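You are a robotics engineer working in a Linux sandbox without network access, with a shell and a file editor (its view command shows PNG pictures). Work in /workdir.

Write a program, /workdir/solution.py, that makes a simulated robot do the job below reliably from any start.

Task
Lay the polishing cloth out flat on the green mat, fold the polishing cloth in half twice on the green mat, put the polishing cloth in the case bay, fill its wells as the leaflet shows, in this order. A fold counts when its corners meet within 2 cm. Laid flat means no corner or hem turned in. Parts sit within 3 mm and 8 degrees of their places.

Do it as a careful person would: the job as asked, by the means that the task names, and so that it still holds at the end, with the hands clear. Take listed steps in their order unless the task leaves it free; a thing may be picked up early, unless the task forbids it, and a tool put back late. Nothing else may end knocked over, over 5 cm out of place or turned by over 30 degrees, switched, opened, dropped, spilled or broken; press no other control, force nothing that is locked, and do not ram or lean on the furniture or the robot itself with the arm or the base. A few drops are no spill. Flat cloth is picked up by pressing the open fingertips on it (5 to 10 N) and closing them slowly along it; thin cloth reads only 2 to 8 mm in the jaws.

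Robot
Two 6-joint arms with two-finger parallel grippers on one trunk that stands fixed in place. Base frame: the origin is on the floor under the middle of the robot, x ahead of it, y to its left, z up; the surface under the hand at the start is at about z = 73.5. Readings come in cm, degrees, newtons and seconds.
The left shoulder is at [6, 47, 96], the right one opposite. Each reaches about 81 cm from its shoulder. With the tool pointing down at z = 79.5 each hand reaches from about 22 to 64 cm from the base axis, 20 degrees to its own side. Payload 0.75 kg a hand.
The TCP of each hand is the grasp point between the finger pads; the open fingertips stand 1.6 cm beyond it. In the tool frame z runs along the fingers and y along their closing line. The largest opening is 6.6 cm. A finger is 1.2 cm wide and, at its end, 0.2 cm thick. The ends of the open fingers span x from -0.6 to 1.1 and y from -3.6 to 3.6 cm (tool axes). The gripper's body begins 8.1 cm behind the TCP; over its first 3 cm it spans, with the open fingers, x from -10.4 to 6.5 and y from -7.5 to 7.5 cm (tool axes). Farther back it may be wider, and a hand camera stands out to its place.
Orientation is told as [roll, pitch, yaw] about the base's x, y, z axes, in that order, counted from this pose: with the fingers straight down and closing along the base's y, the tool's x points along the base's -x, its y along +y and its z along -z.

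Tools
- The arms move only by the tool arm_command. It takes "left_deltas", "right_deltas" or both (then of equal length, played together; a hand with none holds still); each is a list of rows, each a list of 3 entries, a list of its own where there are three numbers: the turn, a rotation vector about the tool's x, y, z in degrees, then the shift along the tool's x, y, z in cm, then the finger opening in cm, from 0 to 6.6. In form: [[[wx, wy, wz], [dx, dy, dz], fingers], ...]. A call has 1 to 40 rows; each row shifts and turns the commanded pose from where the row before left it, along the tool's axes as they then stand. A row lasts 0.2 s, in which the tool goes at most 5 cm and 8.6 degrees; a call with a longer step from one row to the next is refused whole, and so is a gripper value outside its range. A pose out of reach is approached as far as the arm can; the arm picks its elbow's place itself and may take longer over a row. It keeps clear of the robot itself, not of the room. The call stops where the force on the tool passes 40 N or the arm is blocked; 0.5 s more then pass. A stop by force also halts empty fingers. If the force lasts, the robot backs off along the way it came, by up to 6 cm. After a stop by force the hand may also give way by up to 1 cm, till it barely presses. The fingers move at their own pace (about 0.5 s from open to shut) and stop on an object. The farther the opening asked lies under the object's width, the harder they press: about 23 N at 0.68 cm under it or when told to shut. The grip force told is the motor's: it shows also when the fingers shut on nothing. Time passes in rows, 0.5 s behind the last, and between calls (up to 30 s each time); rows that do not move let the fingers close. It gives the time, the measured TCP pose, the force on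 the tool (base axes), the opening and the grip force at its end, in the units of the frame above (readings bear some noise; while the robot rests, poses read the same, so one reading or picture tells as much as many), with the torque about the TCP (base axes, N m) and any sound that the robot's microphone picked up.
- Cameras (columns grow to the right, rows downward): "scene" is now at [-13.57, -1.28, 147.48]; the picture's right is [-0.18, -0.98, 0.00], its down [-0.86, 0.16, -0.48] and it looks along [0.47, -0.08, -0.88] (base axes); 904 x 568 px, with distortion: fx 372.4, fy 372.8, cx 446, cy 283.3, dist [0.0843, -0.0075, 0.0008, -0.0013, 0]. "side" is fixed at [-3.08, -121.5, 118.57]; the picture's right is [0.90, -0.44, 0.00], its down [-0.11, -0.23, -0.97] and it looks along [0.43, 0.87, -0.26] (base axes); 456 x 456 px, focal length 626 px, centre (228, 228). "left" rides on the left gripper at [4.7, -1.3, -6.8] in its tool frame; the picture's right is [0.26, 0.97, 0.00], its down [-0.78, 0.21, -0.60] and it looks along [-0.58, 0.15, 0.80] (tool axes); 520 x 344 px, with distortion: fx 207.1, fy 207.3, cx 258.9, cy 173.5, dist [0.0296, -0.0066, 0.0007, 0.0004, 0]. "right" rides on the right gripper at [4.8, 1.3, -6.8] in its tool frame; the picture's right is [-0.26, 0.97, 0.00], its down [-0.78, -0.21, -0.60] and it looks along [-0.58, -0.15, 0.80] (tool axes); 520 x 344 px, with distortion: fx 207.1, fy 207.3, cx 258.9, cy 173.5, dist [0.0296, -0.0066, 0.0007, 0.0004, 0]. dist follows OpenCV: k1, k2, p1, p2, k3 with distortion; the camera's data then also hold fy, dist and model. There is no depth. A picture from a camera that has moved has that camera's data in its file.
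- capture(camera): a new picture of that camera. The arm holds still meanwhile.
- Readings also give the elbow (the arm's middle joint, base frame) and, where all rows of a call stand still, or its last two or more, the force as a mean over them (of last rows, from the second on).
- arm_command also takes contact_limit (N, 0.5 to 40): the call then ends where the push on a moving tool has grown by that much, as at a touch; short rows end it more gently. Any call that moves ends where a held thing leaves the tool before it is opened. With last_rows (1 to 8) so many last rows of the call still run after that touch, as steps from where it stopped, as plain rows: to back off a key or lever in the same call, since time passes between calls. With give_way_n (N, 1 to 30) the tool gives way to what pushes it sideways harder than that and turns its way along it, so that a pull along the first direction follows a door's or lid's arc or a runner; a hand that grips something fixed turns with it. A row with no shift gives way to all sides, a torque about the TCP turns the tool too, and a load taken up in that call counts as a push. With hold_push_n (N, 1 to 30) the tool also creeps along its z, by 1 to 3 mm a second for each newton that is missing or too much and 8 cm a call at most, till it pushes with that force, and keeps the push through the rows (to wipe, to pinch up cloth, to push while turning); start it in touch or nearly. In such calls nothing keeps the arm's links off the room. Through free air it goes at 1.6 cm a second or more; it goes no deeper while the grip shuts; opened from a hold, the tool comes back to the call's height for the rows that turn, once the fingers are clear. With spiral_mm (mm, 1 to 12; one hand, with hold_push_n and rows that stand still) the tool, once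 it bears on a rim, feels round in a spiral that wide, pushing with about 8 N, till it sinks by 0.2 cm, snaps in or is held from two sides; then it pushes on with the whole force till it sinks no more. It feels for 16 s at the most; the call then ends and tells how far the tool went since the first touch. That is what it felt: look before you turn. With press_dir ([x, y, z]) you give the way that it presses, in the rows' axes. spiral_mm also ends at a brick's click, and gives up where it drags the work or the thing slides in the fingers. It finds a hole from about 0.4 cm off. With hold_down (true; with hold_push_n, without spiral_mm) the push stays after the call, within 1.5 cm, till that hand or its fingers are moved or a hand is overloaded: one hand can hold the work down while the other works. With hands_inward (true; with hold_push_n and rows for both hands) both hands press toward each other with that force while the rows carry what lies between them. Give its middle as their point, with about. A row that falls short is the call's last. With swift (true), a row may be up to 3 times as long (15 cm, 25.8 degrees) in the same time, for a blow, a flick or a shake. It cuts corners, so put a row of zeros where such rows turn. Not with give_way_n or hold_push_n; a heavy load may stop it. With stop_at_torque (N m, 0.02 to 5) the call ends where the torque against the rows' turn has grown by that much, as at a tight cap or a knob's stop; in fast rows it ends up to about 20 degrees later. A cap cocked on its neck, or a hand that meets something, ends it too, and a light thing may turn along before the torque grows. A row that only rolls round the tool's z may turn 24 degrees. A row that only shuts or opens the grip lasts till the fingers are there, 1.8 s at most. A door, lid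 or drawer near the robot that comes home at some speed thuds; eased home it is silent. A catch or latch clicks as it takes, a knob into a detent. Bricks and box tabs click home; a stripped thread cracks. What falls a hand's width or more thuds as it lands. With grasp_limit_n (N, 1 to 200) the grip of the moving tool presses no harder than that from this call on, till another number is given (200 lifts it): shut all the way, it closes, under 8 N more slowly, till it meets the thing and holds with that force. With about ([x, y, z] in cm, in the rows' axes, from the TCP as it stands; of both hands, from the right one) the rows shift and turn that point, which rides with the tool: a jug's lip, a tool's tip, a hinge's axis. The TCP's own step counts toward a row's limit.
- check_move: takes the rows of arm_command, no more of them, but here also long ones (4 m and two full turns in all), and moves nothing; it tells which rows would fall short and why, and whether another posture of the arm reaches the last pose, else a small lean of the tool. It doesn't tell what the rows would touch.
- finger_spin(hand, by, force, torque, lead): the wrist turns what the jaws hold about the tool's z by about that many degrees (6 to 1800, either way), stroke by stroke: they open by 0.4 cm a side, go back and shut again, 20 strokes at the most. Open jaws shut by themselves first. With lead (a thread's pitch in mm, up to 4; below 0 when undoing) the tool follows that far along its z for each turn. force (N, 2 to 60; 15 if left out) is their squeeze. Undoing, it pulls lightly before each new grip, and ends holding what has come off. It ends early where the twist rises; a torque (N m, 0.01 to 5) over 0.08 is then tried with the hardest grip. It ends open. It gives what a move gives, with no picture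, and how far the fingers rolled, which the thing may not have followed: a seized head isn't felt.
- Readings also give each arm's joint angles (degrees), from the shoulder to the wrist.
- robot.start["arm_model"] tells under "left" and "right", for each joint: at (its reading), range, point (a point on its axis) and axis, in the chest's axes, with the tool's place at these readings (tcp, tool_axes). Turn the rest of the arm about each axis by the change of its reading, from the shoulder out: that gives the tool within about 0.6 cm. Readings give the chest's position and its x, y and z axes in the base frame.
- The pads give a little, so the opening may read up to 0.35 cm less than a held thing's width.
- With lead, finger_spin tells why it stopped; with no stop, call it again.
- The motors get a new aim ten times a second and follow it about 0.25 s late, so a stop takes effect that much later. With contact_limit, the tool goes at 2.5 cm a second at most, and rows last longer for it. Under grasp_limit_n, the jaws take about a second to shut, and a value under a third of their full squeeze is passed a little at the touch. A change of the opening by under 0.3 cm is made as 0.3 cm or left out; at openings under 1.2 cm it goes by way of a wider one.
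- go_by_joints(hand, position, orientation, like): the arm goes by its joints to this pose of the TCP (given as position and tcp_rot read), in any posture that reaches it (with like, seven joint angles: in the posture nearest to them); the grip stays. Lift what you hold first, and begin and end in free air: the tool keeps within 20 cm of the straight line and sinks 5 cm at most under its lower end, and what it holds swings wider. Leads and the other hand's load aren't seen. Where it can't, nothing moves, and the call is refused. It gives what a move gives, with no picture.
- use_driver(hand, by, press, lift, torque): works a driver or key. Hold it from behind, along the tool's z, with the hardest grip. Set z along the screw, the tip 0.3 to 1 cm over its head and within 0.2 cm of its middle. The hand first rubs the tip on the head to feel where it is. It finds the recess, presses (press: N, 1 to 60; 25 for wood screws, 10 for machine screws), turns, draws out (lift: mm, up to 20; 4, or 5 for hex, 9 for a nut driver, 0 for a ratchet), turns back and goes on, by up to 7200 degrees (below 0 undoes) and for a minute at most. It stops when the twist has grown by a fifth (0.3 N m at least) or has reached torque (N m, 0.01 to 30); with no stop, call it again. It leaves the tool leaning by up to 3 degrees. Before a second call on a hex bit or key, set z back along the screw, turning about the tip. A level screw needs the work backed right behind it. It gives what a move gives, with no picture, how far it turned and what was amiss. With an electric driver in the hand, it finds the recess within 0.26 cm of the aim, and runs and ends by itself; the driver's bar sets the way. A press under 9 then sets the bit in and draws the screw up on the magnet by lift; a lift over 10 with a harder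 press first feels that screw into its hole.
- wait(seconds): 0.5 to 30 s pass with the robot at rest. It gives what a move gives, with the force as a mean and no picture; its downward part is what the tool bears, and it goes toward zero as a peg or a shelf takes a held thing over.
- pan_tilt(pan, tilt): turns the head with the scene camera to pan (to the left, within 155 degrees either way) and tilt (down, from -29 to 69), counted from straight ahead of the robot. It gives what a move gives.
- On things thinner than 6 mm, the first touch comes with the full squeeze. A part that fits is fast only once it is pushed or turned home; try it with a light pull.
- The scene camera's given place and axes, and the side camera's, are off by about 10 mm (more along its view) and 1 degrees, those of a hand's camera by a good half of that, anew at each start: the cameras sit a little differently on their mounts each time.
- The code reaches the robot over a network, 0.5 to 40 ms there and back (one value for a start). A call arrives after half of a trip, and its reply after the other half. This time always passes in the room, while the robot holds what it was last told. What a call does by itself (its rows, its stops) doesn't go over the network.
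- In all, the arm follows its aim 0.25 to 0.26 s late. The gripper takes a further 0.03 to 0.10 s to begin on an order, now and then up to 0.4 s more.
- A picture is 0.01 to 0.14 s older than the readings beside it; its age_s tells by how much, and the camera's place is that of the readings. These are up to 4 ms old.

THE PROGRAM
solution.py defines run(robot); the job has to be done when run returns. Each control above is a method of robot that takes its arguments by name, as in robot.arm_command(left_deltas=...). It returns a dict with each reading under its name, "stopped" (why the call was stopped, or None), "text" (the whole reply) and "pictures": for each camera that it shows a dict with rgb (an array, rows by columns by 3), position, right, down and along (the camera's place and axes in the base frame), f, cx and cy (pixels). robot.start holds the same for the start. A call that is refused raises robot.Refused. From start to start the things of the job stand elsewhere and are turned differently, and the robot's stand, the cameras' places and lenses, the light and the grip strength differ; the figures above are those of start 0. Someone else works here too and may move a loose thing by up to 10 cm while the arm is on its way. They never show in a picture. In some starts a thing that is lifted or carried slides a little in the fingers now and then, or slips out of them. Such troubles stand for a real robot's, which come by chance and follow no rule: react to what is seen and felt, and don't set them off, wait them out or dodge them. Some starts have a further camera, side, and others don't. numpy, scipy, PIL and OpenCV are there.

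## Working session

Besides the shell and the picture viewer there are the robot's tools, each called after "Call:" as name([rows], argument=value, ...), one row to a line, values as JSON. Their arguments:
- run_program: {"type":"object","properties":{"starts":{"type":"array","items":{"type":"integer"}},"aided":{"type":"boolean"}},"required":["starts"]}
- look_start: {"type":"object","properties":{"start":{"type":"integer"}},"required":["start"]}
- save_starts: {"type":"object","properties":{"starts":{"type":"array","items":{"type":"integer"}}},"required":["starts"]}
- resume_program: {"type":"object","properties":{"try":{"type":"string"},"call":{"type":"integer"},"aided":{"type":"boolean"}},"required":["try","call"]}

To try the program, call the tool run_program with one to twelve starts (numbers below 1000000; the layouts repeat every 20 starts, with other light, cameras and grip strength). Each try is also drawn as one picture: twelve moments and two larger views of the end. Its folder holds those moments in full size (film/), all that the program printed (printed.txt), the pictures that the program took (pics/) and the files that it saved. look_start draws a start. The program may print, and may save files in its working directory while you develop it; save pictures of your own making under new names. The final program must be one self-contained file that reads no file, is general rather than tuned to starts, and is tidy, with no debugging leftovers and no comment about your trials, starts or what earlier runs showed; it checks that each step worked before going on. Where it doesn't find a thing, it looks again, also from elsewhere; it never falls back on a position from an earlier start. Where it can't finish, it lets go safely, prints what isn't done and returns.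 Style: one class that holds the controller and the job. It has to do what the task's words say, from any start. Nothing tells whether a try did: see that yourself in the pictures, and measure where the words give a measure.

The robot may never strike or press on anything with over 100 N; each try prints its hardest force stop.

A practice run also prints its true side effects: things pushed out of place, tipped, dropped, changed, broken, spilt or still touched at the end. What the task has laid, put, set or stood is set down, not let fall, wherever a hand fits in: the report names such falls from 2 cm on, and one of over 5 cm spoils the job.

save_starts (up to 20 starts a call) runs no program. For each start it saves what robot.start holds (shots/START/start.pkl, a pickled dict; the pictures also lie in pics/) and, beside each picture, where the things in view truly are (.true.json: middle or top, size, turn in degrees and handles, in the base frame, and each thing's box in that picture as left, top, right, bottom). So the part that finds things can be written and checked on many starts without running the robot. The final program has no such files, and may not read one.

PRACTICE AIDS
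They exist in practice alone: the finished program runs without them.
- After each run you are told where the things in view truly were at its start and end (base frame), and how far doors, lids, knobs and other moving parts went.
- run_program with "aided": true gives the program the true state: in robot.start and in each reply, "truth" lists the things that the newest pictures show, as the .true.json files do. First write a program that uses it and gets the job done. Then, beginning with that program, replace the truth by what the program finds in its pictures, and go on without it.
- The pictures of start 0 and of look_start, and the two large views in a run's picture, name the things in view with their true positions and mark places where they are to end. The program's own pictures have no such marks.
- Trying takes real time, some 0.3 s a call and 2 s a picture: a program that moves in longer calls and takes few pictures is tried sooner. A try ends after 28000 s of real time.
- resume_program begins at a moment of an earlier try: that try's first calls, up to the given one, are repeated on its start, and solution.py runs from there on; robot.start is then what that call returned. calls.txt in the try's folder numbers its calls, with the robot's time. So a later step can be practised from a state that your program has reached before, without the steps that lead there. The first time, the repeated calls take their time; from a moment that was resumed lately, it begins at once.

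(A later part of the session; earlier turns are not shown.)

```bash
cd /workdir; wc -l src/*.py dev.py tmp/exp_re.py tmp/exp_full.py; cat src/00_head.py src/10_arms.py
```

```text
   168 src/00_head.py
   277 src/10_arms.py
   234 src/20_cams.py
   120 src/30_cloth_sight.py
   195 src/40_cloth_hand.py
   260 src/45_flat.py
   285 src/50_fold.py
   241 src/60_parts_sight.py
   159 src/70_parts.py
    70 src/90_job.py
   145 dev.py
    46 tmp/exp_re.py
    43 tmp/exp_full.py
  2243 total
"""Lay out and fold a polishing cloth, put it in its case and fill the case's wells.

Lengths are in cm and angles in degrees, in the robot's base frame. A pose is
(point, axes) of the middle between the fingertips, where it truly is.
"""
import re
from itertools import permutations

import cv2
import numpy as np
from scipy.optimize import least_squares
from scipy.spatial.transform import Rotation

HANDS = ("left", "right")
SIDE = {"left": 1, "right": -1}
OTHER = {"left": "right", "right": "left"}
UP = np.array([0.0, 0.0, 1.0])
TOOL_DOWN = np.diag([-1.0, 1.0, -1.0])
TIP = np.array([0.4, 0.0, 1.6])     # the fingertips, from the TCP in tool axes
UPPER_ARM, FOREARM, HAND = 30.6, 30.0, 20.0
TRUNK_X = 23.5                      # near the table the hands keep this far ahead of the robot's middle
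OPEN = 6.6
BODY = np.array([                   # boxes round the gripper, in tool axes from the fingertips
    [[-3.4, -7.5, -10.1], [2.6, 7.5, -6.6]],
    [[-10.8, -2.5, -14.6], [2.6, 2.5, -9.7]],
    [[2.6, -3.5, -11.0], [6.3, 3.5, -7.9]],
    [[-4.5, -4.5, -23.0], [4.5, 4.5, -10.0]]])
BODY_CORNERS = np.array([[box[i, 0], box[j, 1], box[k, 2]] for box in BODY for i, j, k in np.ndindex(2, 2, 2)])

TABLE_Z = 73.5
MAT_Z = 73.7
TRAVEL_Z = 88.0                     # fingertips at this height clear all that stands on the table
TABLE_EDGE, TABLE_END = 24.0, 38.0  # from the mat's middle toward the robot, and to the left
MAT = 37.0                          # side of the green mat
CLOTH = 30.0                        # side of the cloth
INSET = 1.1                         # how far from its tip a corner is pinched
ROLL = 33                           # how far the hands tip over as they lay the second fold down
CASE_Z = 75.7                       # top of the case's block of wells
FLOOR_Z = 73.9                      # floor of the wells and the bay
WELL_DEPTH = 1.68                   # below the chamfer
BAY = np.array([0.0, 5.0, 0.0])     # the bay's middle, in the case's axes

# The parts in the leaflet's order. well: x, y and radius in the case's axes; grip: the fingertips' height
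# over the foot; bands: (bottom, top, radius, colour) from the foot up; rings: (height, radius, half the arc)
# of the edges that the camera of the holding hand sees.
PARTS = {
    "dust blower": {
        "well": (7.2, -12.1, 1.27), "grip": 3.5,
        "bands": ((0, 3.4, 1.2, "red"), (3.4, 5.7, 1.8, "red"), (5.7, 8.8, 0.3, None)),
        "rings": ((0, 1.18, 40), (6.8, 0.33, 110), (8.8, 0.17, 180))},
    "lens spray": {
        "well": (7.2, -7.1, 1.47), "grip": 3.6,
        "bands": ((0, 2.8, 1.4, None), (2.8, 6.4, 1.4, "cool"), (6.4, 8.8, 0.9, "blue")),
        "rings": ((0, 1.4, 70), (2.37, 1.41, 70), (5.0, 1.41, 60), (6.26, 0.94, 80), (8.8, 0.8, 180))},
    "dusting brush": {
        "well": (1.82, -12.1, 1.02), "grip": 2.8,
        "bands": ((0, 4.0, 0.95, "dark"), (4.0, 5.3, 0.8, None), (5.3, 7.2, 0.95, "brown")),
        "rings": ((0, 0.95, 70), (4.1, 0.8, 70), (5.3, 0.74, 70), (7.2, 0.68, 180))},
    "swab tube": {
        "well": (1.82, -7.1, 1.17), "grip": 4.2,
        "bands": ((0, 2.2, 1.1, None), (2.2, 4.9, 1.1, "dark"), (4.9, 6.5, 1.1, None), (6.5, 7.6, 1.15, "yellow")),
        "rings": ((0, 1.1, 70), (2.53, 1.11, 70), (5.1, 1.11, 60), (6.35, 1.16, 60), (7.55, 1.17, 180))},
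    "grease pot": {
        "well": (-2.58, -9.6, 1.88), "grip": 2.1,
        "bands": ((0, 2.6, 1.78, None), (2.6, 3.6, 1.85, "slate")),
        "rings": ((0, 1.8, 60), (2.6, 1.86, 60), (3.6, 1.85, 180))},
    "green filter": {
        "well": (-7.2, -12.1, 1.69), "grip": 1.9,
        "bands": ((0, 3.2, 1.6, "green"),), "rings": ((0, 1.6, 60), (3.2, 1.6, 180))},
    "red filter": {
        "well": (-7.2, -7.1, 1.69), "grip": 1.9,
        "bands": ((0, 3.2, 1.6, "red"),), "rings": ((0, 1.6, 60), (3.2, 1.6, 180))}}

STEPS = ["lay the cloth flat", "fold it twice", "put it in the bay"] + ["seat the " + name for name in PARTS]


def vec(*values):
    return np.array(values, float)


def norm(v):
    return np.linalg.norm(v, axis=-1)


def unit(v):
    return v / np.maximum(norm(v), 1e-9)[..., None]


def turn(rotvec):
    return Rotation.from_rotvec(rotvec, degrees=True).as_matrix()


def rotvec(matrix):
    return Rotation.from_matrix(matrix).as_rotvec(degrees=True)


def heading(v):
    return np.degrees(np.arctan2(v[1], v[0]))


def toward(angle):
    return vec(np.cos(np.radians(angle)), np.sin(np.radians(angle)), 0)


def wrap(angle, period=360.0):
    return (angle + period / 2) % period - period / 2


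def above(value, limit, width):
    """A soft test: 0 well under the limit, 1 well over it."""
    return np.clip((value - limit) / width + 0.5, 0, 1)


def at_height(point, z):
    return vec(point[0], point[1], z)


def grid(half_x, half_y, step):
    """Level offsets round the origin."""
    x, y = np.meshgrid(*(np.arange(-half, half + step / 2, step) for half in (half_x, half_y)))
    return np.stack([x.ravel(), y.ravel(), np.zeros(x.size)], -1)


def yaw_of(axes):
    """The yaw of a tool once it is stood upright the shortest way."""
    upright = turn(unit(np.cross(axes[:, 2], -UP)) * lean_of(axes)) @ axes
    return heading(-upright[:, 0])


def lean_of(axes):
    return np.degrees(np.arccos(np.clip(-axes[2, 2], -1, 1)))


def tool_axes(yaw, lean=0.0):
    """Fingers down, leaning forward along yaw, closing level and across it."""
    return turn(UP * yaw) @ turn(vec(0, -lean, 0)) @ TOOL_DOWN


class Job:
    """The controller and the job."""

    def __init__(self, robot):
        self.robot = robot
        self.reading = robot.start
        self.shoulder = {h: np.add(robot.start["arm_model"][h]["point"][1], robot.start["chest position"])
                         for h in HANDS}
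        self.command = {h: self.read_tcp(h) for h in HANDS}
        self.opening = {h: OPEN for h in HANDS}
        self.arm_errors = {h: [] for h in HANDS}
        self.told_mount, self.mount = {}, {}
        for h in HANDS:
            camera = self.camera_of(robot.start["pictures"][h])
            point, axes = self.command[h]
            self.told_mount[h] = (axes.T @ (camera["at"] - point) - TIP, axes.T @ camera["axes"])
            self.mount[h] = self.told_mount[h]
        self.gains = {name: np.ones(3) for name in HANDS + ("scene",)}
        self.head_error = np.zeros(6)
        self.mat, self.mat_axes = None, np.eye(3)
        self.grip_turn = {h: 0 for h in HANDS}
        self.grip_doubt = {h: np.inf for h in HANDS}
        self.let_go_at, self.tried = [], []
        self.line, self.fold_heading = None, 0
        self.held, self.lean = None, 0
        self.case, self.case_axes = None, np.eye(3)
        self.places = {}
        self.seated = []
        self.done = []

    # ------------------------------------------------------------------ arms

    def read_tcp(self, hand):
        angles = self.reading[hand + "_tcp_rot"]
        axes = Rotation.from_euler("xyz", angles, degrees=True).as_matrix() @ TOOL_DOWN
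        return np.array(self.reading[hand + "_position"], float), axes

    def arm_plane(self, hand, point, axes):
        """The turn into the arm's upright plane, and a key for how near two postures are."""
        wrist = point - HAND * axes[:, 2]
        return turn(UP * heading(wrist - self.shoulder[hand])), np.r_[point, wrist]

    def arm_error(self, hand, point, axes):
        """Shift and turn from a read pose to the true one, smoothed over all sightings but the last."""
        if not self.arm_errors[hand]:
            return np.zeros(3), np.eye(3)
        plane, key = self.arm_plane(hand, point, axes)
        keys, errors = (np.array(column) for column in zip(*self.arm_errors[hand][-40:]))

        def likeness(a):
            return 4 + np.exp(-(norm(a - keys) / 45) ** 2) + 0.05 * np.exp(-(norm(a - keys) / 20) ** 2)

        noise = np.diag([0.1] * (len(keys) - 1) + [0.001])
        error = likeness(key) @ np.linalg.solve(likeness(keys[:, None]) + noise, errors)
        return plane @ error[:3], turn(plane @ error[3:])

    def note_arm_error(self, hand, read, true):
        plane, key = self.arm_plane(hand, *read)
        error = np.r_[plane.T @ (true[0] - read[0]), plane.T @ rotvec(true[1] @ read[1].T)]
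        self.arm_errors[hand].append((key, error))

    def true_pose(self, hand, point, axes):
        shift, rotation = self.arm_error(hand, point, axes)
        return point + shift, rotation @ axes

    def tcp_for(self, hand, point, axes):
        read = point, axes
        for _ in range(3):
            shift, rotation = self.arm_error(hand, *read)
            read = point - shift, rotation.T @ axes
        return read[0] - read[1] @ TIP, read[1]

    def pose(self, hand):
        """Where the fingertips are."""
        point, axes = self.read_tcp(hand)
        return self.true_pose(hand, point + axes @ TIP, axes)

    def aim(self, hand):
        """Where the fingertips are told to be."""
        point, axes = self.command[hand]
        return self.true_pose(hand, point + axes @ TIP, axes)

    def reaches(self, hand, point, axes, margin=2.4):
        """Whether the arm gets there, margin within its limits and with the gripper's body over the table."""
        if max(point[2], MAT_Z) + (BODY_CORNERS @ axes[2]).min() < MAT_Z + 0.3:
            return False
        shift, rotation = self.arm_error(hand, point, axes)
        point, axes = point - shift, rotation.T @ axes
        wrist = point - axes @ TIP - HAND * axes[:, 2] - self.shoulder[hand]
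        span, out = norm(wrist), norm(wrist[:2])
        if not 16 < span < UPPER_ARM + FOREARM - margin or (point[0] < TRUNK_X and point[2] < TABLE_Z + 9):
            return False
        rise = np.arctan2(out, wrist[2]) - np.arccos((UPPER_ARM ** 2 + span ** 2 - FOREARM ** 2)
                                                     / (2 * UPPER_ARM * span))
        elbow = UPPER_ARM * (toward(heading(wrist)) * np.sin(rise) + UP * np.cos(rise))
        forearm = unit(wrist - elbow)
        bent_down = np.cross(forearm, axes[:, 2]) @ toward(heading(wrist) + 90)
        return np.degrees(rise) < 81.3 - margin and bent_down > 0.3 and forearm @ axes[:, 2] > -0.5

    @staticmethod
    def gripper_boxes(opening):
        fingers = np.array([[[-half, opening / 2, top], [half, opening / 2 + thick, top + 1.65]]
                            for half, thick, top in ((1.1, 0.9, -1.65), (1.6, 1.6, -3.3), (2.1, 2.3, -4.95), (2.6, 3, -6.6))])
        return np.concatenate([BODY, fingers])

    def off_gripper(self, points, pose, opening):
        """How far each of the points is from a gripper in this pose."""
        boxes, local = self.gripper_boxes(opening), (points - pose[0]) @ pose[1]
        local[:, 1] = np.abs(local[:, 1])
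        return norm(np.maximum(np.maximum(boxes[:, :1] - local, local - boxes[:, 1:]), 0)).min(0)

    def clearance(self, point, axes, opening=OPEN, ignore=()):
        """How far the gripper stays from the parts and, unless it works on one of them (ignore), the case."""
        balls = [np.r_[foot + axis * z, radius] for name, (foot, axis) in self.places.items() if name not in ignore
                 for low, high, radius, _ in PARTS[name]["bands"] for z in np.linspace(low + radius / 3, high - radius / 3, 3)]
        if self.case is not None and not ignore:
            balls += [np.r_[self.in_case(x, 14, CASE_Z - 0.8), 1] for x in np.arange(-9, 9.1, 1.2)]
        if not balls:
            return np.inf
        balls = np.array(balls)
        return (self.off_gripper(balls[:, :3], (point, axes), opening) - balls[:, 3]).min()

    def hands_apart(self, left, right):
        """How far the two grippers stay from each other in these poses."""
        shares = np.stack(np.meshgrid(*[np.linspace(0, 1, 5)] * 3), -1).reshape(-1, 1, 3)
        points = (BODY[:, 0] + shares * (BODY[:, 1] - BODY[:, 0])).reshape(-1, 3)
        return min(self.off_gripper(a[0] + points @ a[1].T, b, 4).min() for a, b in ((left, right), (right, left)))

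    def bearing(self, hand, point):
        return heading(point - self.shoulder[hand])

    def leaning(self, hand, point, yaw=None, wish=0):
        """Tool axes with this yaw that lean away from the shoulder as near to the wish as the reach allows; or None.

        High over the table they lean a little more, since a stretched arm reads its friction as a great force.
        """
        out = self.bearing(hand, point)

        def axes(lean):
            return turn(toward(out - 90) * lean) @ tool_axes(out if yaw is None else yaw)

        for lean in np.r_[np.arange(wish, 85, 2), np.arange(wish - 2, -1, -2)]:
            if self.reaches(hand, point, axes(lean)):
                for _ in range(int(np.clip(point[2] - MAT_Z - 4, 0, 5))):
                    lean += 2 * (not self.reaches(hand, point, axes(lean), 5) and self.reaches(hand, point, axes(lean + 2)))
                return axes(lean)
        return None

    @staticmethod
    def rows_between(start, end, step):
        """Rows that lead the hands together from start to end; each is {hand: (TCP point, axes, opening)}."""
        turns = {h: rotvec(start[h][1].T @ end[h][1]) for h in end}
        count = max(max(norm(end[h][0] - start[h][0]) / step, norm(turns[h]) / 8.3) for h in end)
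        count = max(1, int(np.ceil(count)))
        return [{h: (start[h][0] + (end[h][0] - start[h][0]) * f, start[h][1] @ turn(turns[h] * f), end[h][2]) for h in end}
                for f in np.arange(1, count + 1) / count]

    def present_row(self, hands):
        return {h: self.command[h] + (self.opening[h],) for h in hands}

    def route(self, ways, step=4.0):
        """Rows through the waypoints; each is {hand: (point, axes, opening)}, with None for no change."""
        rows = [self.present_row([h for way in ways for h in way])]
        for way in ways:
            goal = dict(rows[-1])
            for h, (point, axes, opening) in way.items():
                pose = goal[h][:2] if point is None else self.tcp_for(h, point, axes)
                goal[h] = pose + (goal[h][2] if opening is None else opening,)
            rows += self.rows_between(rows[-1], goal, step)
        return rows[1:]

    def holds(self, hand):
        return self.opening[hand] == 0 and self.reading[hand + "_opening"] > 0.015

    def play(self, rows, **options):
        """Send the rows; False if the robot stopped on the way.

        It also stops for its own friction, and where fingertips leave cloth that they only pressed on;
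        then the rows are taken up again.
        """
        holding, false_stops = list(filter(self.holds, HANDS)), 0
        while rows:
            passed = [self.present_row(rows[0])] + rows[:40]
            deltas = {h + "_deltas": [[rotvec(a[h][1].T @ b[h][1]).tolist(), (a[h][1].T @ (b[h][0] - a[h][0])).tolist(),
                                       float(b[h][2])] for a, b in zip(passed, passed[1:])] for h in rows[0]}
            lags = {h: self.command[h][0] - self.read_tcp(h)[0] for h in rows[0]}
            self.reading = self.robot.arm_command(**deltas, **options)
            stop = self.reading["stopped"] or "".join(line for line in self.reading["text"].splitlines() if "short by" in line)
            found = re.search(r"row (\d+)", stop)
            last = min(int(found.group(1)) if found else 40, len(passed) - 1)
            for h, (point, axes, self.opening[h]) in passed[last].items():
                self.command[h] = (point, axes)
            if "now the measured one" in stop:
                self.command = {h: self.read_tcp(h) for h in HANDS}
            elif stop:
                for h in lags:
                    self.place_command(h, [row[h] for row in passed[:last + 1]], h + " hand out of reach" in stop, lags[h])
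            rows = rows[last:]
            if stop:
                false_stops += 1
                harmless = "left the tool" in stop or ("passed its limit" in stop and self.way_is_free(passed[last]))
                if not harmless or false_stops > 6 or not all(map(self.holds, holding)):
                    return False
                rows = self.rows_between(self.present_row(lags), passed[last], 1.2) + rows
        return True

    def way_is_free(self, row):
        """Whether the hands touch nothing, with this row leading through the air or up from the table."""
        poses = {h: self.pose(h) for h in HANDS}
        rises = {h: row[h][0][2] - self.read_tcp(h)[0][2] for h in row}
        return (not self.held and self.hands_apart(*poses.values()) > 1
                and all((rise > 0.5 or poses[h][0][2] + min(rise, 0) > MAT_Z + 4)
                        and self.clearance(*poses[h], self.opening[h]) > 0.5 for h, rise in rises.items()))

    def place_command(self, hand, passed, short, lag):
        """After a stop the command lies on the rows' line, as far as the tool got, unless the arm fell short."""
        point, axes = self.read_tcp(hand)
        best = np.inf
        for a, b in zip(passed, passed[1:]):
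            for f in np.linspace(0, 1, 11):
                pose = (a[0] + (b[0] - a[0]) * f, a[1] @ turn(rotvec(a[1].T @ b[1]) * f))
                miss = norm(pose[0] - point) + 0.05 * norm(rotvec(pose[1].T @ axes))
                if miss < best:
                    best, self.command[hand] = miss, pose
        if best > 2.5 or short:
            self.command[hand] = (point + lag, axes)

    def move(self, hand, point, axes=None, opening=None, step=4.0, rest=0, **options):
        axes = self.aim(hand)[1] if axes is None else axes
        ways = [{hand: (point, axes, opening)}] + [{hand: (None, None, None)}] * rest
        return self.play(self.route(ways, step), **options)

    def steer(self, goals, **options):
        """One step to {hand: (point, axes)} that also makes up for how far the hand trails."""
        way = {}
        for h, (point, axes) in goals.items():
            (at, turned), (aim, aimed) = self.pose(h), self.aim(h)
            lag, twist = aim - at, rotvec(aimed @ turned.T)
            way[h] = (point + lag / max(1, norm(lag) / 2.5), turn(twist / max(1, norm(twist) / 7)) @ axes, None)
        return self.play(self.route([way], 1.5), **options)

    def station(self, hand, point=None, axes=None):
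        """A pose, by default the present aim, as (point, yaw, least lean) with the yaw as the wrist counts it."""
        if point is None:
            point, axes = self.aim(hand)
        out = self.bearing(hand, point)
        return point, out + wrap(yaw_of(axes) - out), lean_of(axes)

    def ways_along(self, stations, step=4.6):
        """Waypoints through a list of {hand: station} that lean as the reach needs; None if out of reach."""
        ways = []
        for start, end in zip(stations, stations[1:]):
            count = int(max(max(norm(end[h][0] - start[h][0]) / step, abs(end[h][1] - start[h][1]) / 24) for h in end)) + 1
            for f in np.arange(1, count + 1) / count:
                ways.append({})
                for h in end:
                    point, yaw, least = (u + (v - u) * f for u, v in zip(start[h], end[h]))
                    ways[-1][h] = (point, self.leaning(h, point, yaw, least), None)
                    if ways[-1][h][1] is None:
                        return None
        return ways

    def room_along(self, stations):
        """The least clearance on the way through these stations; far below zero if they are out of reach."""
        ways = self.ways_along(stations[:1] + stations)
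        return -99 if ways is None else min(self.clearance(*way[h][:2], 3) for way in ways for h in way)

    def carry(self, stations, step=2.5, **options):
        """Take the hands together from where they are through a list of {hand: station}."""
        ways = self.ways_along([{h: self.station(h) for h in stations[0]}] + stations, step)
        return ways is not None and self.play(self.route(ways, 4.95), **options)

    def approach(self, poses, opening):
        """Go over everything on the table to {hand: (point, axes)}."""
        start = {h: self.station(h) for h in poses}
        end = {h: self.station(h, *poses[h]) for h in poses}
        stations = [start]
        if any(norm((end[h][0] - start[h][0])[:2]) > 6 or abs(end[h][1] - start[h][1]) > 30 for h in poses):
            stations += [{h: (at_height(p, max(p[2], TRAVEL_Z)), yaw, lean) for h, (p, yaw, lean) in place.items()}
                         for place in (start, end)]
        ways = (self.ways_along(stations) or []) + [{h: poses[h] + (None,) for h in poses}]
        ways = [{h: way[h][:2] + (opening,) for h in way} for way in ways]
        return self.play(self.route(ways + [{h: (None, None, None) for h in poses}], 4.8))

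    def grip(self, openings, **options):
        """Work the fingers through {hand: openings} with the arms still."""
        count = max(len(o) for o in openings.values())
        return self.play([{h: self.command[h] + (o[min(i, len(o) - 1)],) for h, o in openings.items()}
                          for i in range(count)], **options)

    def parking(self, hand):
        return self.shoulder[hand] + vec(18, 0, 8), tool_axes(-10 * SIDE[hand])

    def park(self, *hands):
        """Raise the hands, then draw them back beside the shoulders."""
        hands, opening = hands or HANDS, None if self.held else OPEN
        if "left" in hands and self.hands_apart(*map(self.pose, HANDS)) < 5:
            self.move("left", self.aim("left")[0] + vec(0, 12, 3))
        if not self.approach({h: self.parking(h) for h in hands}, opening):
            for h in 2 * hands:
                point = self.pose(h)[0]
                self.move(h, point + UP * 2 - toward(self.bearing(h, point)) * 6 * (point[2] > TABLE_Z + 1.5))
                self.approach({h: self.parking(h)}, opening)
        for h in hands:
            if norm(self.pose(h)[0] - self.aim(h)[0]) > 2:
                self.command[h] = self.read_tcp(h)
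                self.approach({h: self.parking(h)}, opening)
```

```bash
cd /workdir; cat src/20_cams.py src/30_cloth_sight.py
```

```text
    # --------------------------------------------------------------- cameras

    @staticmethod
    def camera_of(picture):
        u, _, v = np.linalg.svd(np.array([picture["right"], picture["down"], picture["along"]], float).T)
        lens = np.array([[picture["f"], 0, picture["cx"]], [0, picture.get("fy", picture["f"]), picture["cy"]],
                         [0, 0, 1.0]])
        return {"at": np.array(picture["position"], float), "axes": u @ v, "lens": lens,
                "dist": np.array(picture.get("dist", np.zeros(5)), float),
                "rgb": np.asarray(picture["rgb"], np.float32)}

    @staticmethod
    def moved(camera, change):
        return dict(camera, at=camera["at"] + change[:3], axes=turn(change[3:6]) @ camera["axes"])

    @staticmethod
    def project(camera, points):
        local = (points - camera["at"]) @ camera["axes"]
        depth = np.maximum(local[..., 2], 1e-3)
        x, y = local[..., 0] / depth, local[..., 1] / depth
        k1, k2, p1, p2 = camera["dist"][:4]
        r2 = np.minimum(x * x + y * y, 4)
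        scale = 1 + k1 * r2 + k2 * r2 * r2
        plane = np.stack([x * scale + 2 * p1 * x * y + p2 * (r2 + 2 * x * x),
                          y * scale + 2 * p2 * x * y + p1 * (r2 + 2 * y * y)], -1)
        return plane * np.diag(camera["lens"])[:2] + camera["lens"][:2, 2]

    @staticmethod
    def on_plane(camera, pixels, z):
        flat = cv2.undistortPoints(np.array(pixels, float).reshape(-1, 1, 2), camera["lens"], camera["dist"])
        rays = np.c_[flat[:, 0], np.ones(len(flat))] @ camera["axes"].T
        return camera["at"] + rays * ((z - camera["at"][2]) / rays[:, 2])[:, None]

    @staticmethod
    def sample(image, pixels):
        pixels = np.clip(pixels, -9, 9999).astype(np.float32)
        return cv2.remap(image, pixels[..., 0], pixels[..., 1], cv2.INTER_LINEAR, borderValue=0)

    @staticmethod
    def chroma(rgb):
        """Log ratios of red and of blue to green."""
        log = np.log(rgb + 4)
        return log[..., 0] - log[..., 1], log[..., 2] - log[..., 1]

    def look(self, name):
        """A new picture with the best known pose of its camera."""
        camera = self.camera_of(self.robot.capture(camera=name)["pictures"][name])
        camera["rgb"] *= self.gains[name].astype(np.float32)
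        camera["name"] = name
        if name == "scene":
            return self.moved(camera, self.head_error)
        offset, axes = self.told_mount[name]
        tool = camera["axes"] @ axes.T
        camera["read"] = (camera["at"] - tool @ offset, tool)
        return self.mounted(camera, self.true_pose(name, *camera["read"]))

    def mounted(self, camera, pose):
        offset, axes = self.mount[camera["name"]]
        return dict(camera, at=pose[0] + pose[1] @ offset, axes=pose[1] @ axes)

    def pose_behind(self, camera):
        """The pose of the hand that carries this camera."""
        offset, axes = self.mount[camera["name"]]
        tool = camera["axes"] @ axes.T
        return camera["at"] - tool @ offset, tool

    def edge_hits(self, camera, points, outward, width, strength):
        """Search across model edges, width pixels to each side.

        strength(inside, outside) rates the colours on both sides of a place.
        Gives the best pixels, the edges' normals in the picture and the ratings.
        """
        pixels = self.project(camera, points)
        normals = unit(self.project(camera, points + outward * 1e-2) - pixels)
        steps = np.arange(-width - 2, width + 2.01, 0.25)
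        lines = pixels[:, None] + normals[:, None] * steps[None, :, None]
        colours = self.sample(cv2.GaussianBlur(camera["rgb"], (0, 0), 0.7), lines)
        rating = strength(colours[:, :-16], colours[:, 16:]) * (colours.sum(-1).min(1) > 0)[:, None]
        peak = rating * np.abs(colours[:, 11:-5] - colours[:, 5:-11]).sum(-1)
        rows, best = np.arange(len(points)), peak.argmax(1)
        return lines[rows, best + 8], normals, rating[rows, best]

    def fit_camera(self, camera, edges, widths, spread):
        """Correct a camera's pose on known edges: a list of (points, along, outward, strength).

        spread tells how far each of the six numbers may be off, 0 for none.
        Gives the change, and for each point whether it was seen in its place.
        """
        points, along = (np.concatenate([edge[i] for edge in edges]) for i in (0, 1))
        change, seen = np.zeros(6), np.zeros(len(points), bool)
        for width in widths:
            guess = self.moved(camera, change)
            found = [self.edge_hits(guess, p, out, width, strength) for p, _, out, strength in edges]
            hits, _, rating = (np.concatenate(column) for column in zip(*found))
            good = rating > 0
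            if good.sum() < 12:
                return change, np.zeros(len(points), bool)
            tangent = unit(self.project(guess, points + along * 1e-2) - self.project(guess, points))
            across = tangent[:, ::-1] * vec(1, -1)

            def misses(x):
                return ((self.project(self.moved(camera, x), points) - hits) * across).sum(1)

            def costs(x, scale):
                off = misses(x * spread)[good] / max(scale, 0.5)
                return np.r_[np.sign(off) * np.sqrt(np.log1p(off ** 2)), x / 2]

            for scale in (width / 3, width / 8):
                change = spread * least_squares(costs, change / np.maximum(spread, 1e-9), args=(scale,), max_nfev=15).x
            seen = good & (np.abs(misses(change)) < 1.2)
        return change, seen

    # ----------------------------------------------------------- calibration

    @staticmethod
    def finger_edges(opening):
        """Points on the fingertips' outline as the hand's camera sees it, with tangents and normals."""
        points, along, outward = [], [], []
        for side in (1, -1):
            front, back = vec(0.486, opening / 2, 0), vec(-0.486, opening / 2 - 0.01, -0.02)
            rim = front + vec(0, 0.19, 0)
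            for a, b, out in ((front, back, vec(0, -1, 0)), (rim, rim + vec(0.62, 1.27, -3), vec(1, 0, 0.2)),
                              (back, back + vec(-1.09, 0.31, -3), vec(-0.3, -1, 0))):
                mirror = vec(1, side, 1)
                points += [(a + (b - a) * f) * mirror for f in np.linspace(0.15, 0.85, 8)]
                along += [(b - a) * mirror] * 8
                outward += [out * mirror] * 8
        return np.array(points), np.array(along), np.array(outward)

    def calibrate_mount(self, camera):
        """Find where a hand's camera sits from its view of the open fingers."""
        hand = camera["name"]
        view = dict(camera, at=self.told_mount[hand][0], axes=self.told_mount[hand][1])
        points, along, outward = self.finger_edges(self.reading[hand + "_opening"])
        normals = unit(self.project(view, points + outward * 1e-2) - self.project(view, points))
        light = cv2.GaussianBlur(np.log(view["rgb"][..., 1] + 25), (0, 0), 2)
        axis = np.arange(-2.2, 2.21, 0.17)
        shifts = np.stack(np.meshgrid(axis, axis, axis), -1).reshape(-1, 3)
        pixels = self.project(view, points[None] - shifts[:, None])
        contrast = self.sample(light, pixels + 3 * normals) - self.sample(light, pixels - 3 * normals)
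        view["at"] = view["at"] + shifts[np.clip(contrast, 0, 0.6).mean(1).argmax()]

        def brighter(inside, outside):
            return 1.0 * (outside[..., 1] > 1.25 * inside[..., 1] + 4)

        change, seen = self.fit_camera(view, [(points, along, outward, brighter)], (6, 3, 2),
                                       vec(1, 1, 1, 0.2, 0.2, 0.2))
        if seen.mean() < 0.7:
            return False
        view = self.moved(view, change)
        self.mount[hand] = (view["at"], view["axes"])
        return True

    def on_mat(self, x, y, z=MAT_Z):
        return at_height(self.mat + self.mat_axes @ vec(x, y, 0), z)

    def mat_edges(self):
        def green_to_wood(inside, outside):
            red, blue = self.chroma(outside)
            return 1.0 * ((self.chroma(inside)[0] < -0.22) & (inside[..., 1] > 35) & (red > -0.14) & (red < 0.26)
                          & (blue < -0.06) & (outside[..., 0] > 1.35 * inside[..., 0]))

        edges = []
        for angle in (0, 90, 180, 270):
            out, along = self.mat_axes @ toward(angle), self.mat_axes @ toward(angle + 90)
            points = self.mat + out * MAT / 2 + along * np.linspace(-17.5, 17.5, 30)[:, None]
            edges.append((points, np.tile(along, (30, 1)), np.tile(out, (30, 1)), green_to_wood))
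        return edges

    def fit_to_mat(self, camera, widths, spread):
        """The change that puts the camera right by the mat's edges, or None if too few show."""
        change, seen = self.fit_camera(camera, self.mat_edges(), widths, spread)
        sides = np.sort(seen.reshape(4, -1).sum(1))
        return change if sides[1] >= 7 and sides.sum() >= 45 else None

    def balance_colours(self, camera):
        """Set a camera's gains so that the mat has its known colour."""
        grid = np.array([[self.on_mat(x, y) for x in range(-16, 17, 2)] for y in range(-16, 17, 2)])
        colours = self.sample(camera["rgb"], self.project(camera, grid)).reshape(-1, 3)
        colours = colours[(self.chroma(colours)[0] < -0.25) & (colours[:, 1] > 55)]
        if len(colours) > 30:
            gains = vec(71, 114, 94) / np.median(colours, 0)
            self.gains[camera["name"]] = self.gains[camera["name"]] * gains / gains[1]

    def find_mat(self, camera):
        red, _ = self.chroma(cv2.GaussianBlur(camera["rgb"], (0, 0), 1.2))
        green = (red < -0.27) & (camera["rgb"][..., 1] > camera["rgb"][..., 2]) & (camera["rgb"][..., 1] > 45)
        green = cv2.morphologyEx(green.astype(np.uint8), cv2.MORPH_OPEN, np.ones((3, 3), np.uint8))
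        outlines = cv2.findContours(green, cv2.RETR_EXTERNAL, cv2.CHAIN_APPROX_NONE)[0]
        for outline in sorted(outlines, key=cv2.contourArea, reverse=True)[:3]:
            points = self.on_plane(camera, outline[:, 0], MAT_Z)[:, :2].astype(np.float32)
            centre, size, angle = cv2.minAreaRect(points)
            if max(abs(s - MAT) for s in size) < 4:
                self.mat, self.mat_axes = at_height(centre, MAT_Z), turn(UP * wrap(angle, 90))
                return True
        return False

    def calibrate_head(self):
        """Find the mat and set the scene camera right by it."""
        for pan, tilt in ((0, 48), (15, 44), (-15, 52)):
            self.reading = self.robot.pan_tilt(pan=pan, tilt=tilt)
            camera = self.look("scene")
            if self.find_mat(camera):
                change = self.fit_to_mat(camera, (6, 3, 2), vec(1, 1, 1, 0.7, 0.7, 1.5))
                if change is not None:
                    self.head_error = change
                    self.balance_colours(self.moved(camera, change))
                    return True
        return False

    def calibrate_arm(self, hand):
        """Look at the mat from two places to learn the camera's mount and the arm's error."""
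        side = SIDE[hand]
        mounted = False
        for x, y, z, yaw in ((-12, 9, 25, -30), (3, 15, 25, -90), (-13, 12, 20, -60), (-8, 14, 30, -45)):
            point = self.on_mat(x, y * side, TABLE_Z + z)
            axes = self.leaning(hand, point, yaw * side)
            if axes is None:
                continue
            self.move(hand, point, axes, OPEN, 4.8, rest=2)
            camera = self.look(hand)
            mounted = mounted or self.calibrate_mount(camera)
            camera = self.mounted(camera, self.true_pose(hand, *camera["read"]))
            change = self.fit_to_mat(camera, (26, 12, 5, 2), vec(1, 1, 0.7, 3, 3, 3)) if mounted else None
            if change is not None:
                camera = self.moved(camera, change)
                self.note_arm_error(hand, camera["read"], self.pose_behind(camera))
                if len(self.arm_errors[hand]) == 1:
                    self.balance_colours(camera)
                else:
                    break
        self.park(hand)
        return bool(self.arm_errors[hand])


    # ------------------------------------------------------ seeing the cloth

    def behind_fingers(self, camera):
        """The pixels of a hand's picture that its fingers cover."""
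        point, axes = self.pose_behind(camera)
        gap = self.reading[camera["name"] + "_opening"] / 2
        shape = np.array([[x, gap + y, z] for xs, ys, z in (((-0.6, 0.6), (-0.1, 0.3), 0.1), ((-2.4, 1.7), (0, 2.4), -5))
                          for x in xs for y in ys])
        covered = np.zeros(camera["rgb"].shape[:2], np.uint8)
        for side in (1, -1):
            pixels = self.project(camera, point + (shape * vec(1, side, 1)) @ axes.T)
            cv2.fillConvexPoly(covered, cv2.convexHull(np.clip(pixels, -999, 1999).astype(np.int32)), 1)
        return covered

    def cloth_outline(self, camera, centre=None, z=MAT_Z + 0.1):
        """The cloth's outline from above, anticlockwise in steps of 0.2, and which of it is in plain view.

        With a centre, only the part near it. None if no cloth shows.
        """
        if centre is None:
            cell, (x, y) = 0.125, np.meshgrid(np.arange(-30, 32, 0.125), np.arange(-24, 52, 0.125))
        else:
            middle = (centre - self.mat) @ self.mat_axes
            cell, (x, y) = 0.06, np.meshgrid(*(middle[i] + np.arange(-11, 11, 0.06) for i in (0, 1)))
        ground = np.stack([x, y, np.full_like(x, z - MAT_Z)], -1) @ self.mat_axes.T + self.mat
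        pixels = self.project(camera, ground)
        rgb = cv2.GaussianBlur(self.sample(camera["rgb"], pixels), (0, 0), 1)
        plain = 1 - (self.behind_fingers(camera) if camera["name"] in HANDS else 0 * camera["rgb"][..., 0])
        plain = (self.sample(plain.astype(np.float32), pixels) > 0.99).astype(np.uint8)
        red, blue = self.chroma(rgb)
        over_mat = np.maximum(abs(x), abs(y)) < MAT / 2 - 0.6
        mask = np.where(over_mat, (red > 0.06) & (rgb[..., 0] > 35), (red > 0.29) & (red - blue > 0.62)) & plain
        mask = cv2.morphologyEx(mask, cv2.MORPH_CLOSE, np.ones((5, 5), np.uint8))
        outlines = cv2.findContours(mask, cv2.RETR_EXTERNAL, cv2.CHAIN_APPROX_NONE)[0]
        outline = max(outlines, key=cv2.contourArea, default=None)
        if outline is None or cv2.contourArea(outline) * cell ** 2 < (60 if centre is None else 6):
            return None
        if cv2.contourArea(outline, oriented=True) < 0:
            outline = outline[::-1]
        cells = outline[:, 0, 1], outline[:, 0, 0]
        plain = cv2.erode(plain, np.ones((7, 7), np.uint8), borderValue=0)[cells]
        points = sum(np.roll(ground[cells], shift, 0) for shift in (-2, -1, 0, 1, 2)) / 5
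        length = np.r_[0, np.cumsum(norm(np.roll(points, -1, 0) - points))]
        stations = np.arange(0, length[-1], 0.2)
        points = np.stack([np.interp(stations, length[:-1], points[:, i]) for i in range(3)], -1)
        return points, np.interp(stations, length[:-1], plain) > 0.9

    @staticmethod
    def corners_of(outline):
        """The outline's corners: tip, inward heading, angle, blunt (tip to outline) and both straight runs."""
        points, plain = outline
        ahead, behind = (unit(np.roll(points, shift, 0) - points) for shift in (-12, 12))
        sharp = np.where(np.cross(ahead, behind)[:, 2] > 0, (ahead * behind).sum(1), -1)
        peaks = sharp >= np.max([np.roll(sharp, shift) for shift in range(-10, 11)], 0)
        corners = []
        for i in np.flatnonzero(peaks & (sharp > -0.75) & plain):
            lines = []
            for way in (1, -1):
                run = (i + way * np.arange(4, 160)) % len(points)
                near = points[run[:15]][plain[run[:15]]]
                if len(near) < 7:
                    break
                along = np.linalg.svd(near - near.mean(0))[2][0]
                along = along * np.sign(along @ (near[-1] - near[0]))
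                off = np.abs(np.cross(along, points[run] - near.mean(0))[:, 2])
                bent = np.flatnonzero(off > 0.25 + 0.016 * np.arange(len(run)))
                lines.append((near.mean(0), along, 0.2 * (4 + (bent[0] if len(bent) else len(run)))))
            if len(lines) < 2 or lines[0][1] @ lines[1][1] < -0.95:
                continue
            (a, u, run_ahead), (b, v, run_behind) = lines
            tip = a + u * np.cross(b - a, v)[2] / np.cross(u, v)[2] if u @ v < 0.95 else points[i] - u
            blunt = norm(points - tip).min()
            corners.append({"tip": tip if blunt < 0.8 else points[i], "yaw": heading(u + v), "blunt": blunt,
                            "angle": np.degrees(np.arccos(u @ v)), "runs": (run_ahead, run_behind)})
        return corners

    @staticmethod
    def corner_doubt(corner):
        """How unlike a true corner of the cloth this is; under 1 it is a good one."""
        return (abs(corner["angle"] - 88) / 25 + max(0, corner["blunt"] - 0.3) / 0.4
                + max(0, 6 - min(corner["runs"])) / 4 + max(0, 12 - max(corner["runs"])) / 20)

    def see_cloth(self):
        """The cloth's outline, corners (the best first), area and enclosing box; None if it does not show."""
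        self.park()
        outline = self.cloth_outline(self.look("scene"))
        if outline is None:
            return None
        flat = outline[0][:, :2].astype(np.float32)
        box = cv2.minAreaRect(flat)
        return {"outline": outline[0], "corners": sorted(self.corners_of(outline), key=self.corner_doubt),
                "area": cv2.contourArea(flat), "sides": sorted(box[1]),
                "box": np.array([at_height(p, MAT_Z) for p in cv2.boxPoints(box)])}

    def box_corner(self, sight, way):
        """The cloth's corner that lies farthest along the heading way; its doubt is high if it is amiss."""
        ideal = max(sight["box"], key=lambda p: p @ toward(way))
        corner = min(sight["corners"], key=lambda c: norm(c["tip"] - ideal), default=None)
        if corner is None or norm(corner["tip"] - ideal) > 4:
            return {"tip": ideal, "yaw": way + 180, "blunt": 4, "angle": 90, "runs": (0, 0)}
        return corner

    def overhang(self, sight):
        return np.abs((sight["outline"] - self.mat) @ self.mat_axes)[:, :2].max() - MAT / 2

    def corner_from_hand(self, hand, corner):
        """The same corner as the hand's camera shows it, or None if the cloth's edge is not there."""
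        outline = self.cloth_outline(self.look_placed(hand), corner["tip"])
        if outline is None:
            return None

        def unlike(other):
            return norm(other["tip"] - corner["tip"]) / 3 + abs(wrap(other["yaw"] - corner["yaw"])) / 60

        best = min(self.corners_of(outline), key=unlike, default=None)
        if best and unlike(best) < 1.3:
            return best
        near = outline[0][outline[1] & (norm(outline[0] - corner["tip"]) < 3.5)]
        return dict(corner, tip=near[(near @ toward(corner["yaw"])).argmin()]) if len(near) else None
```

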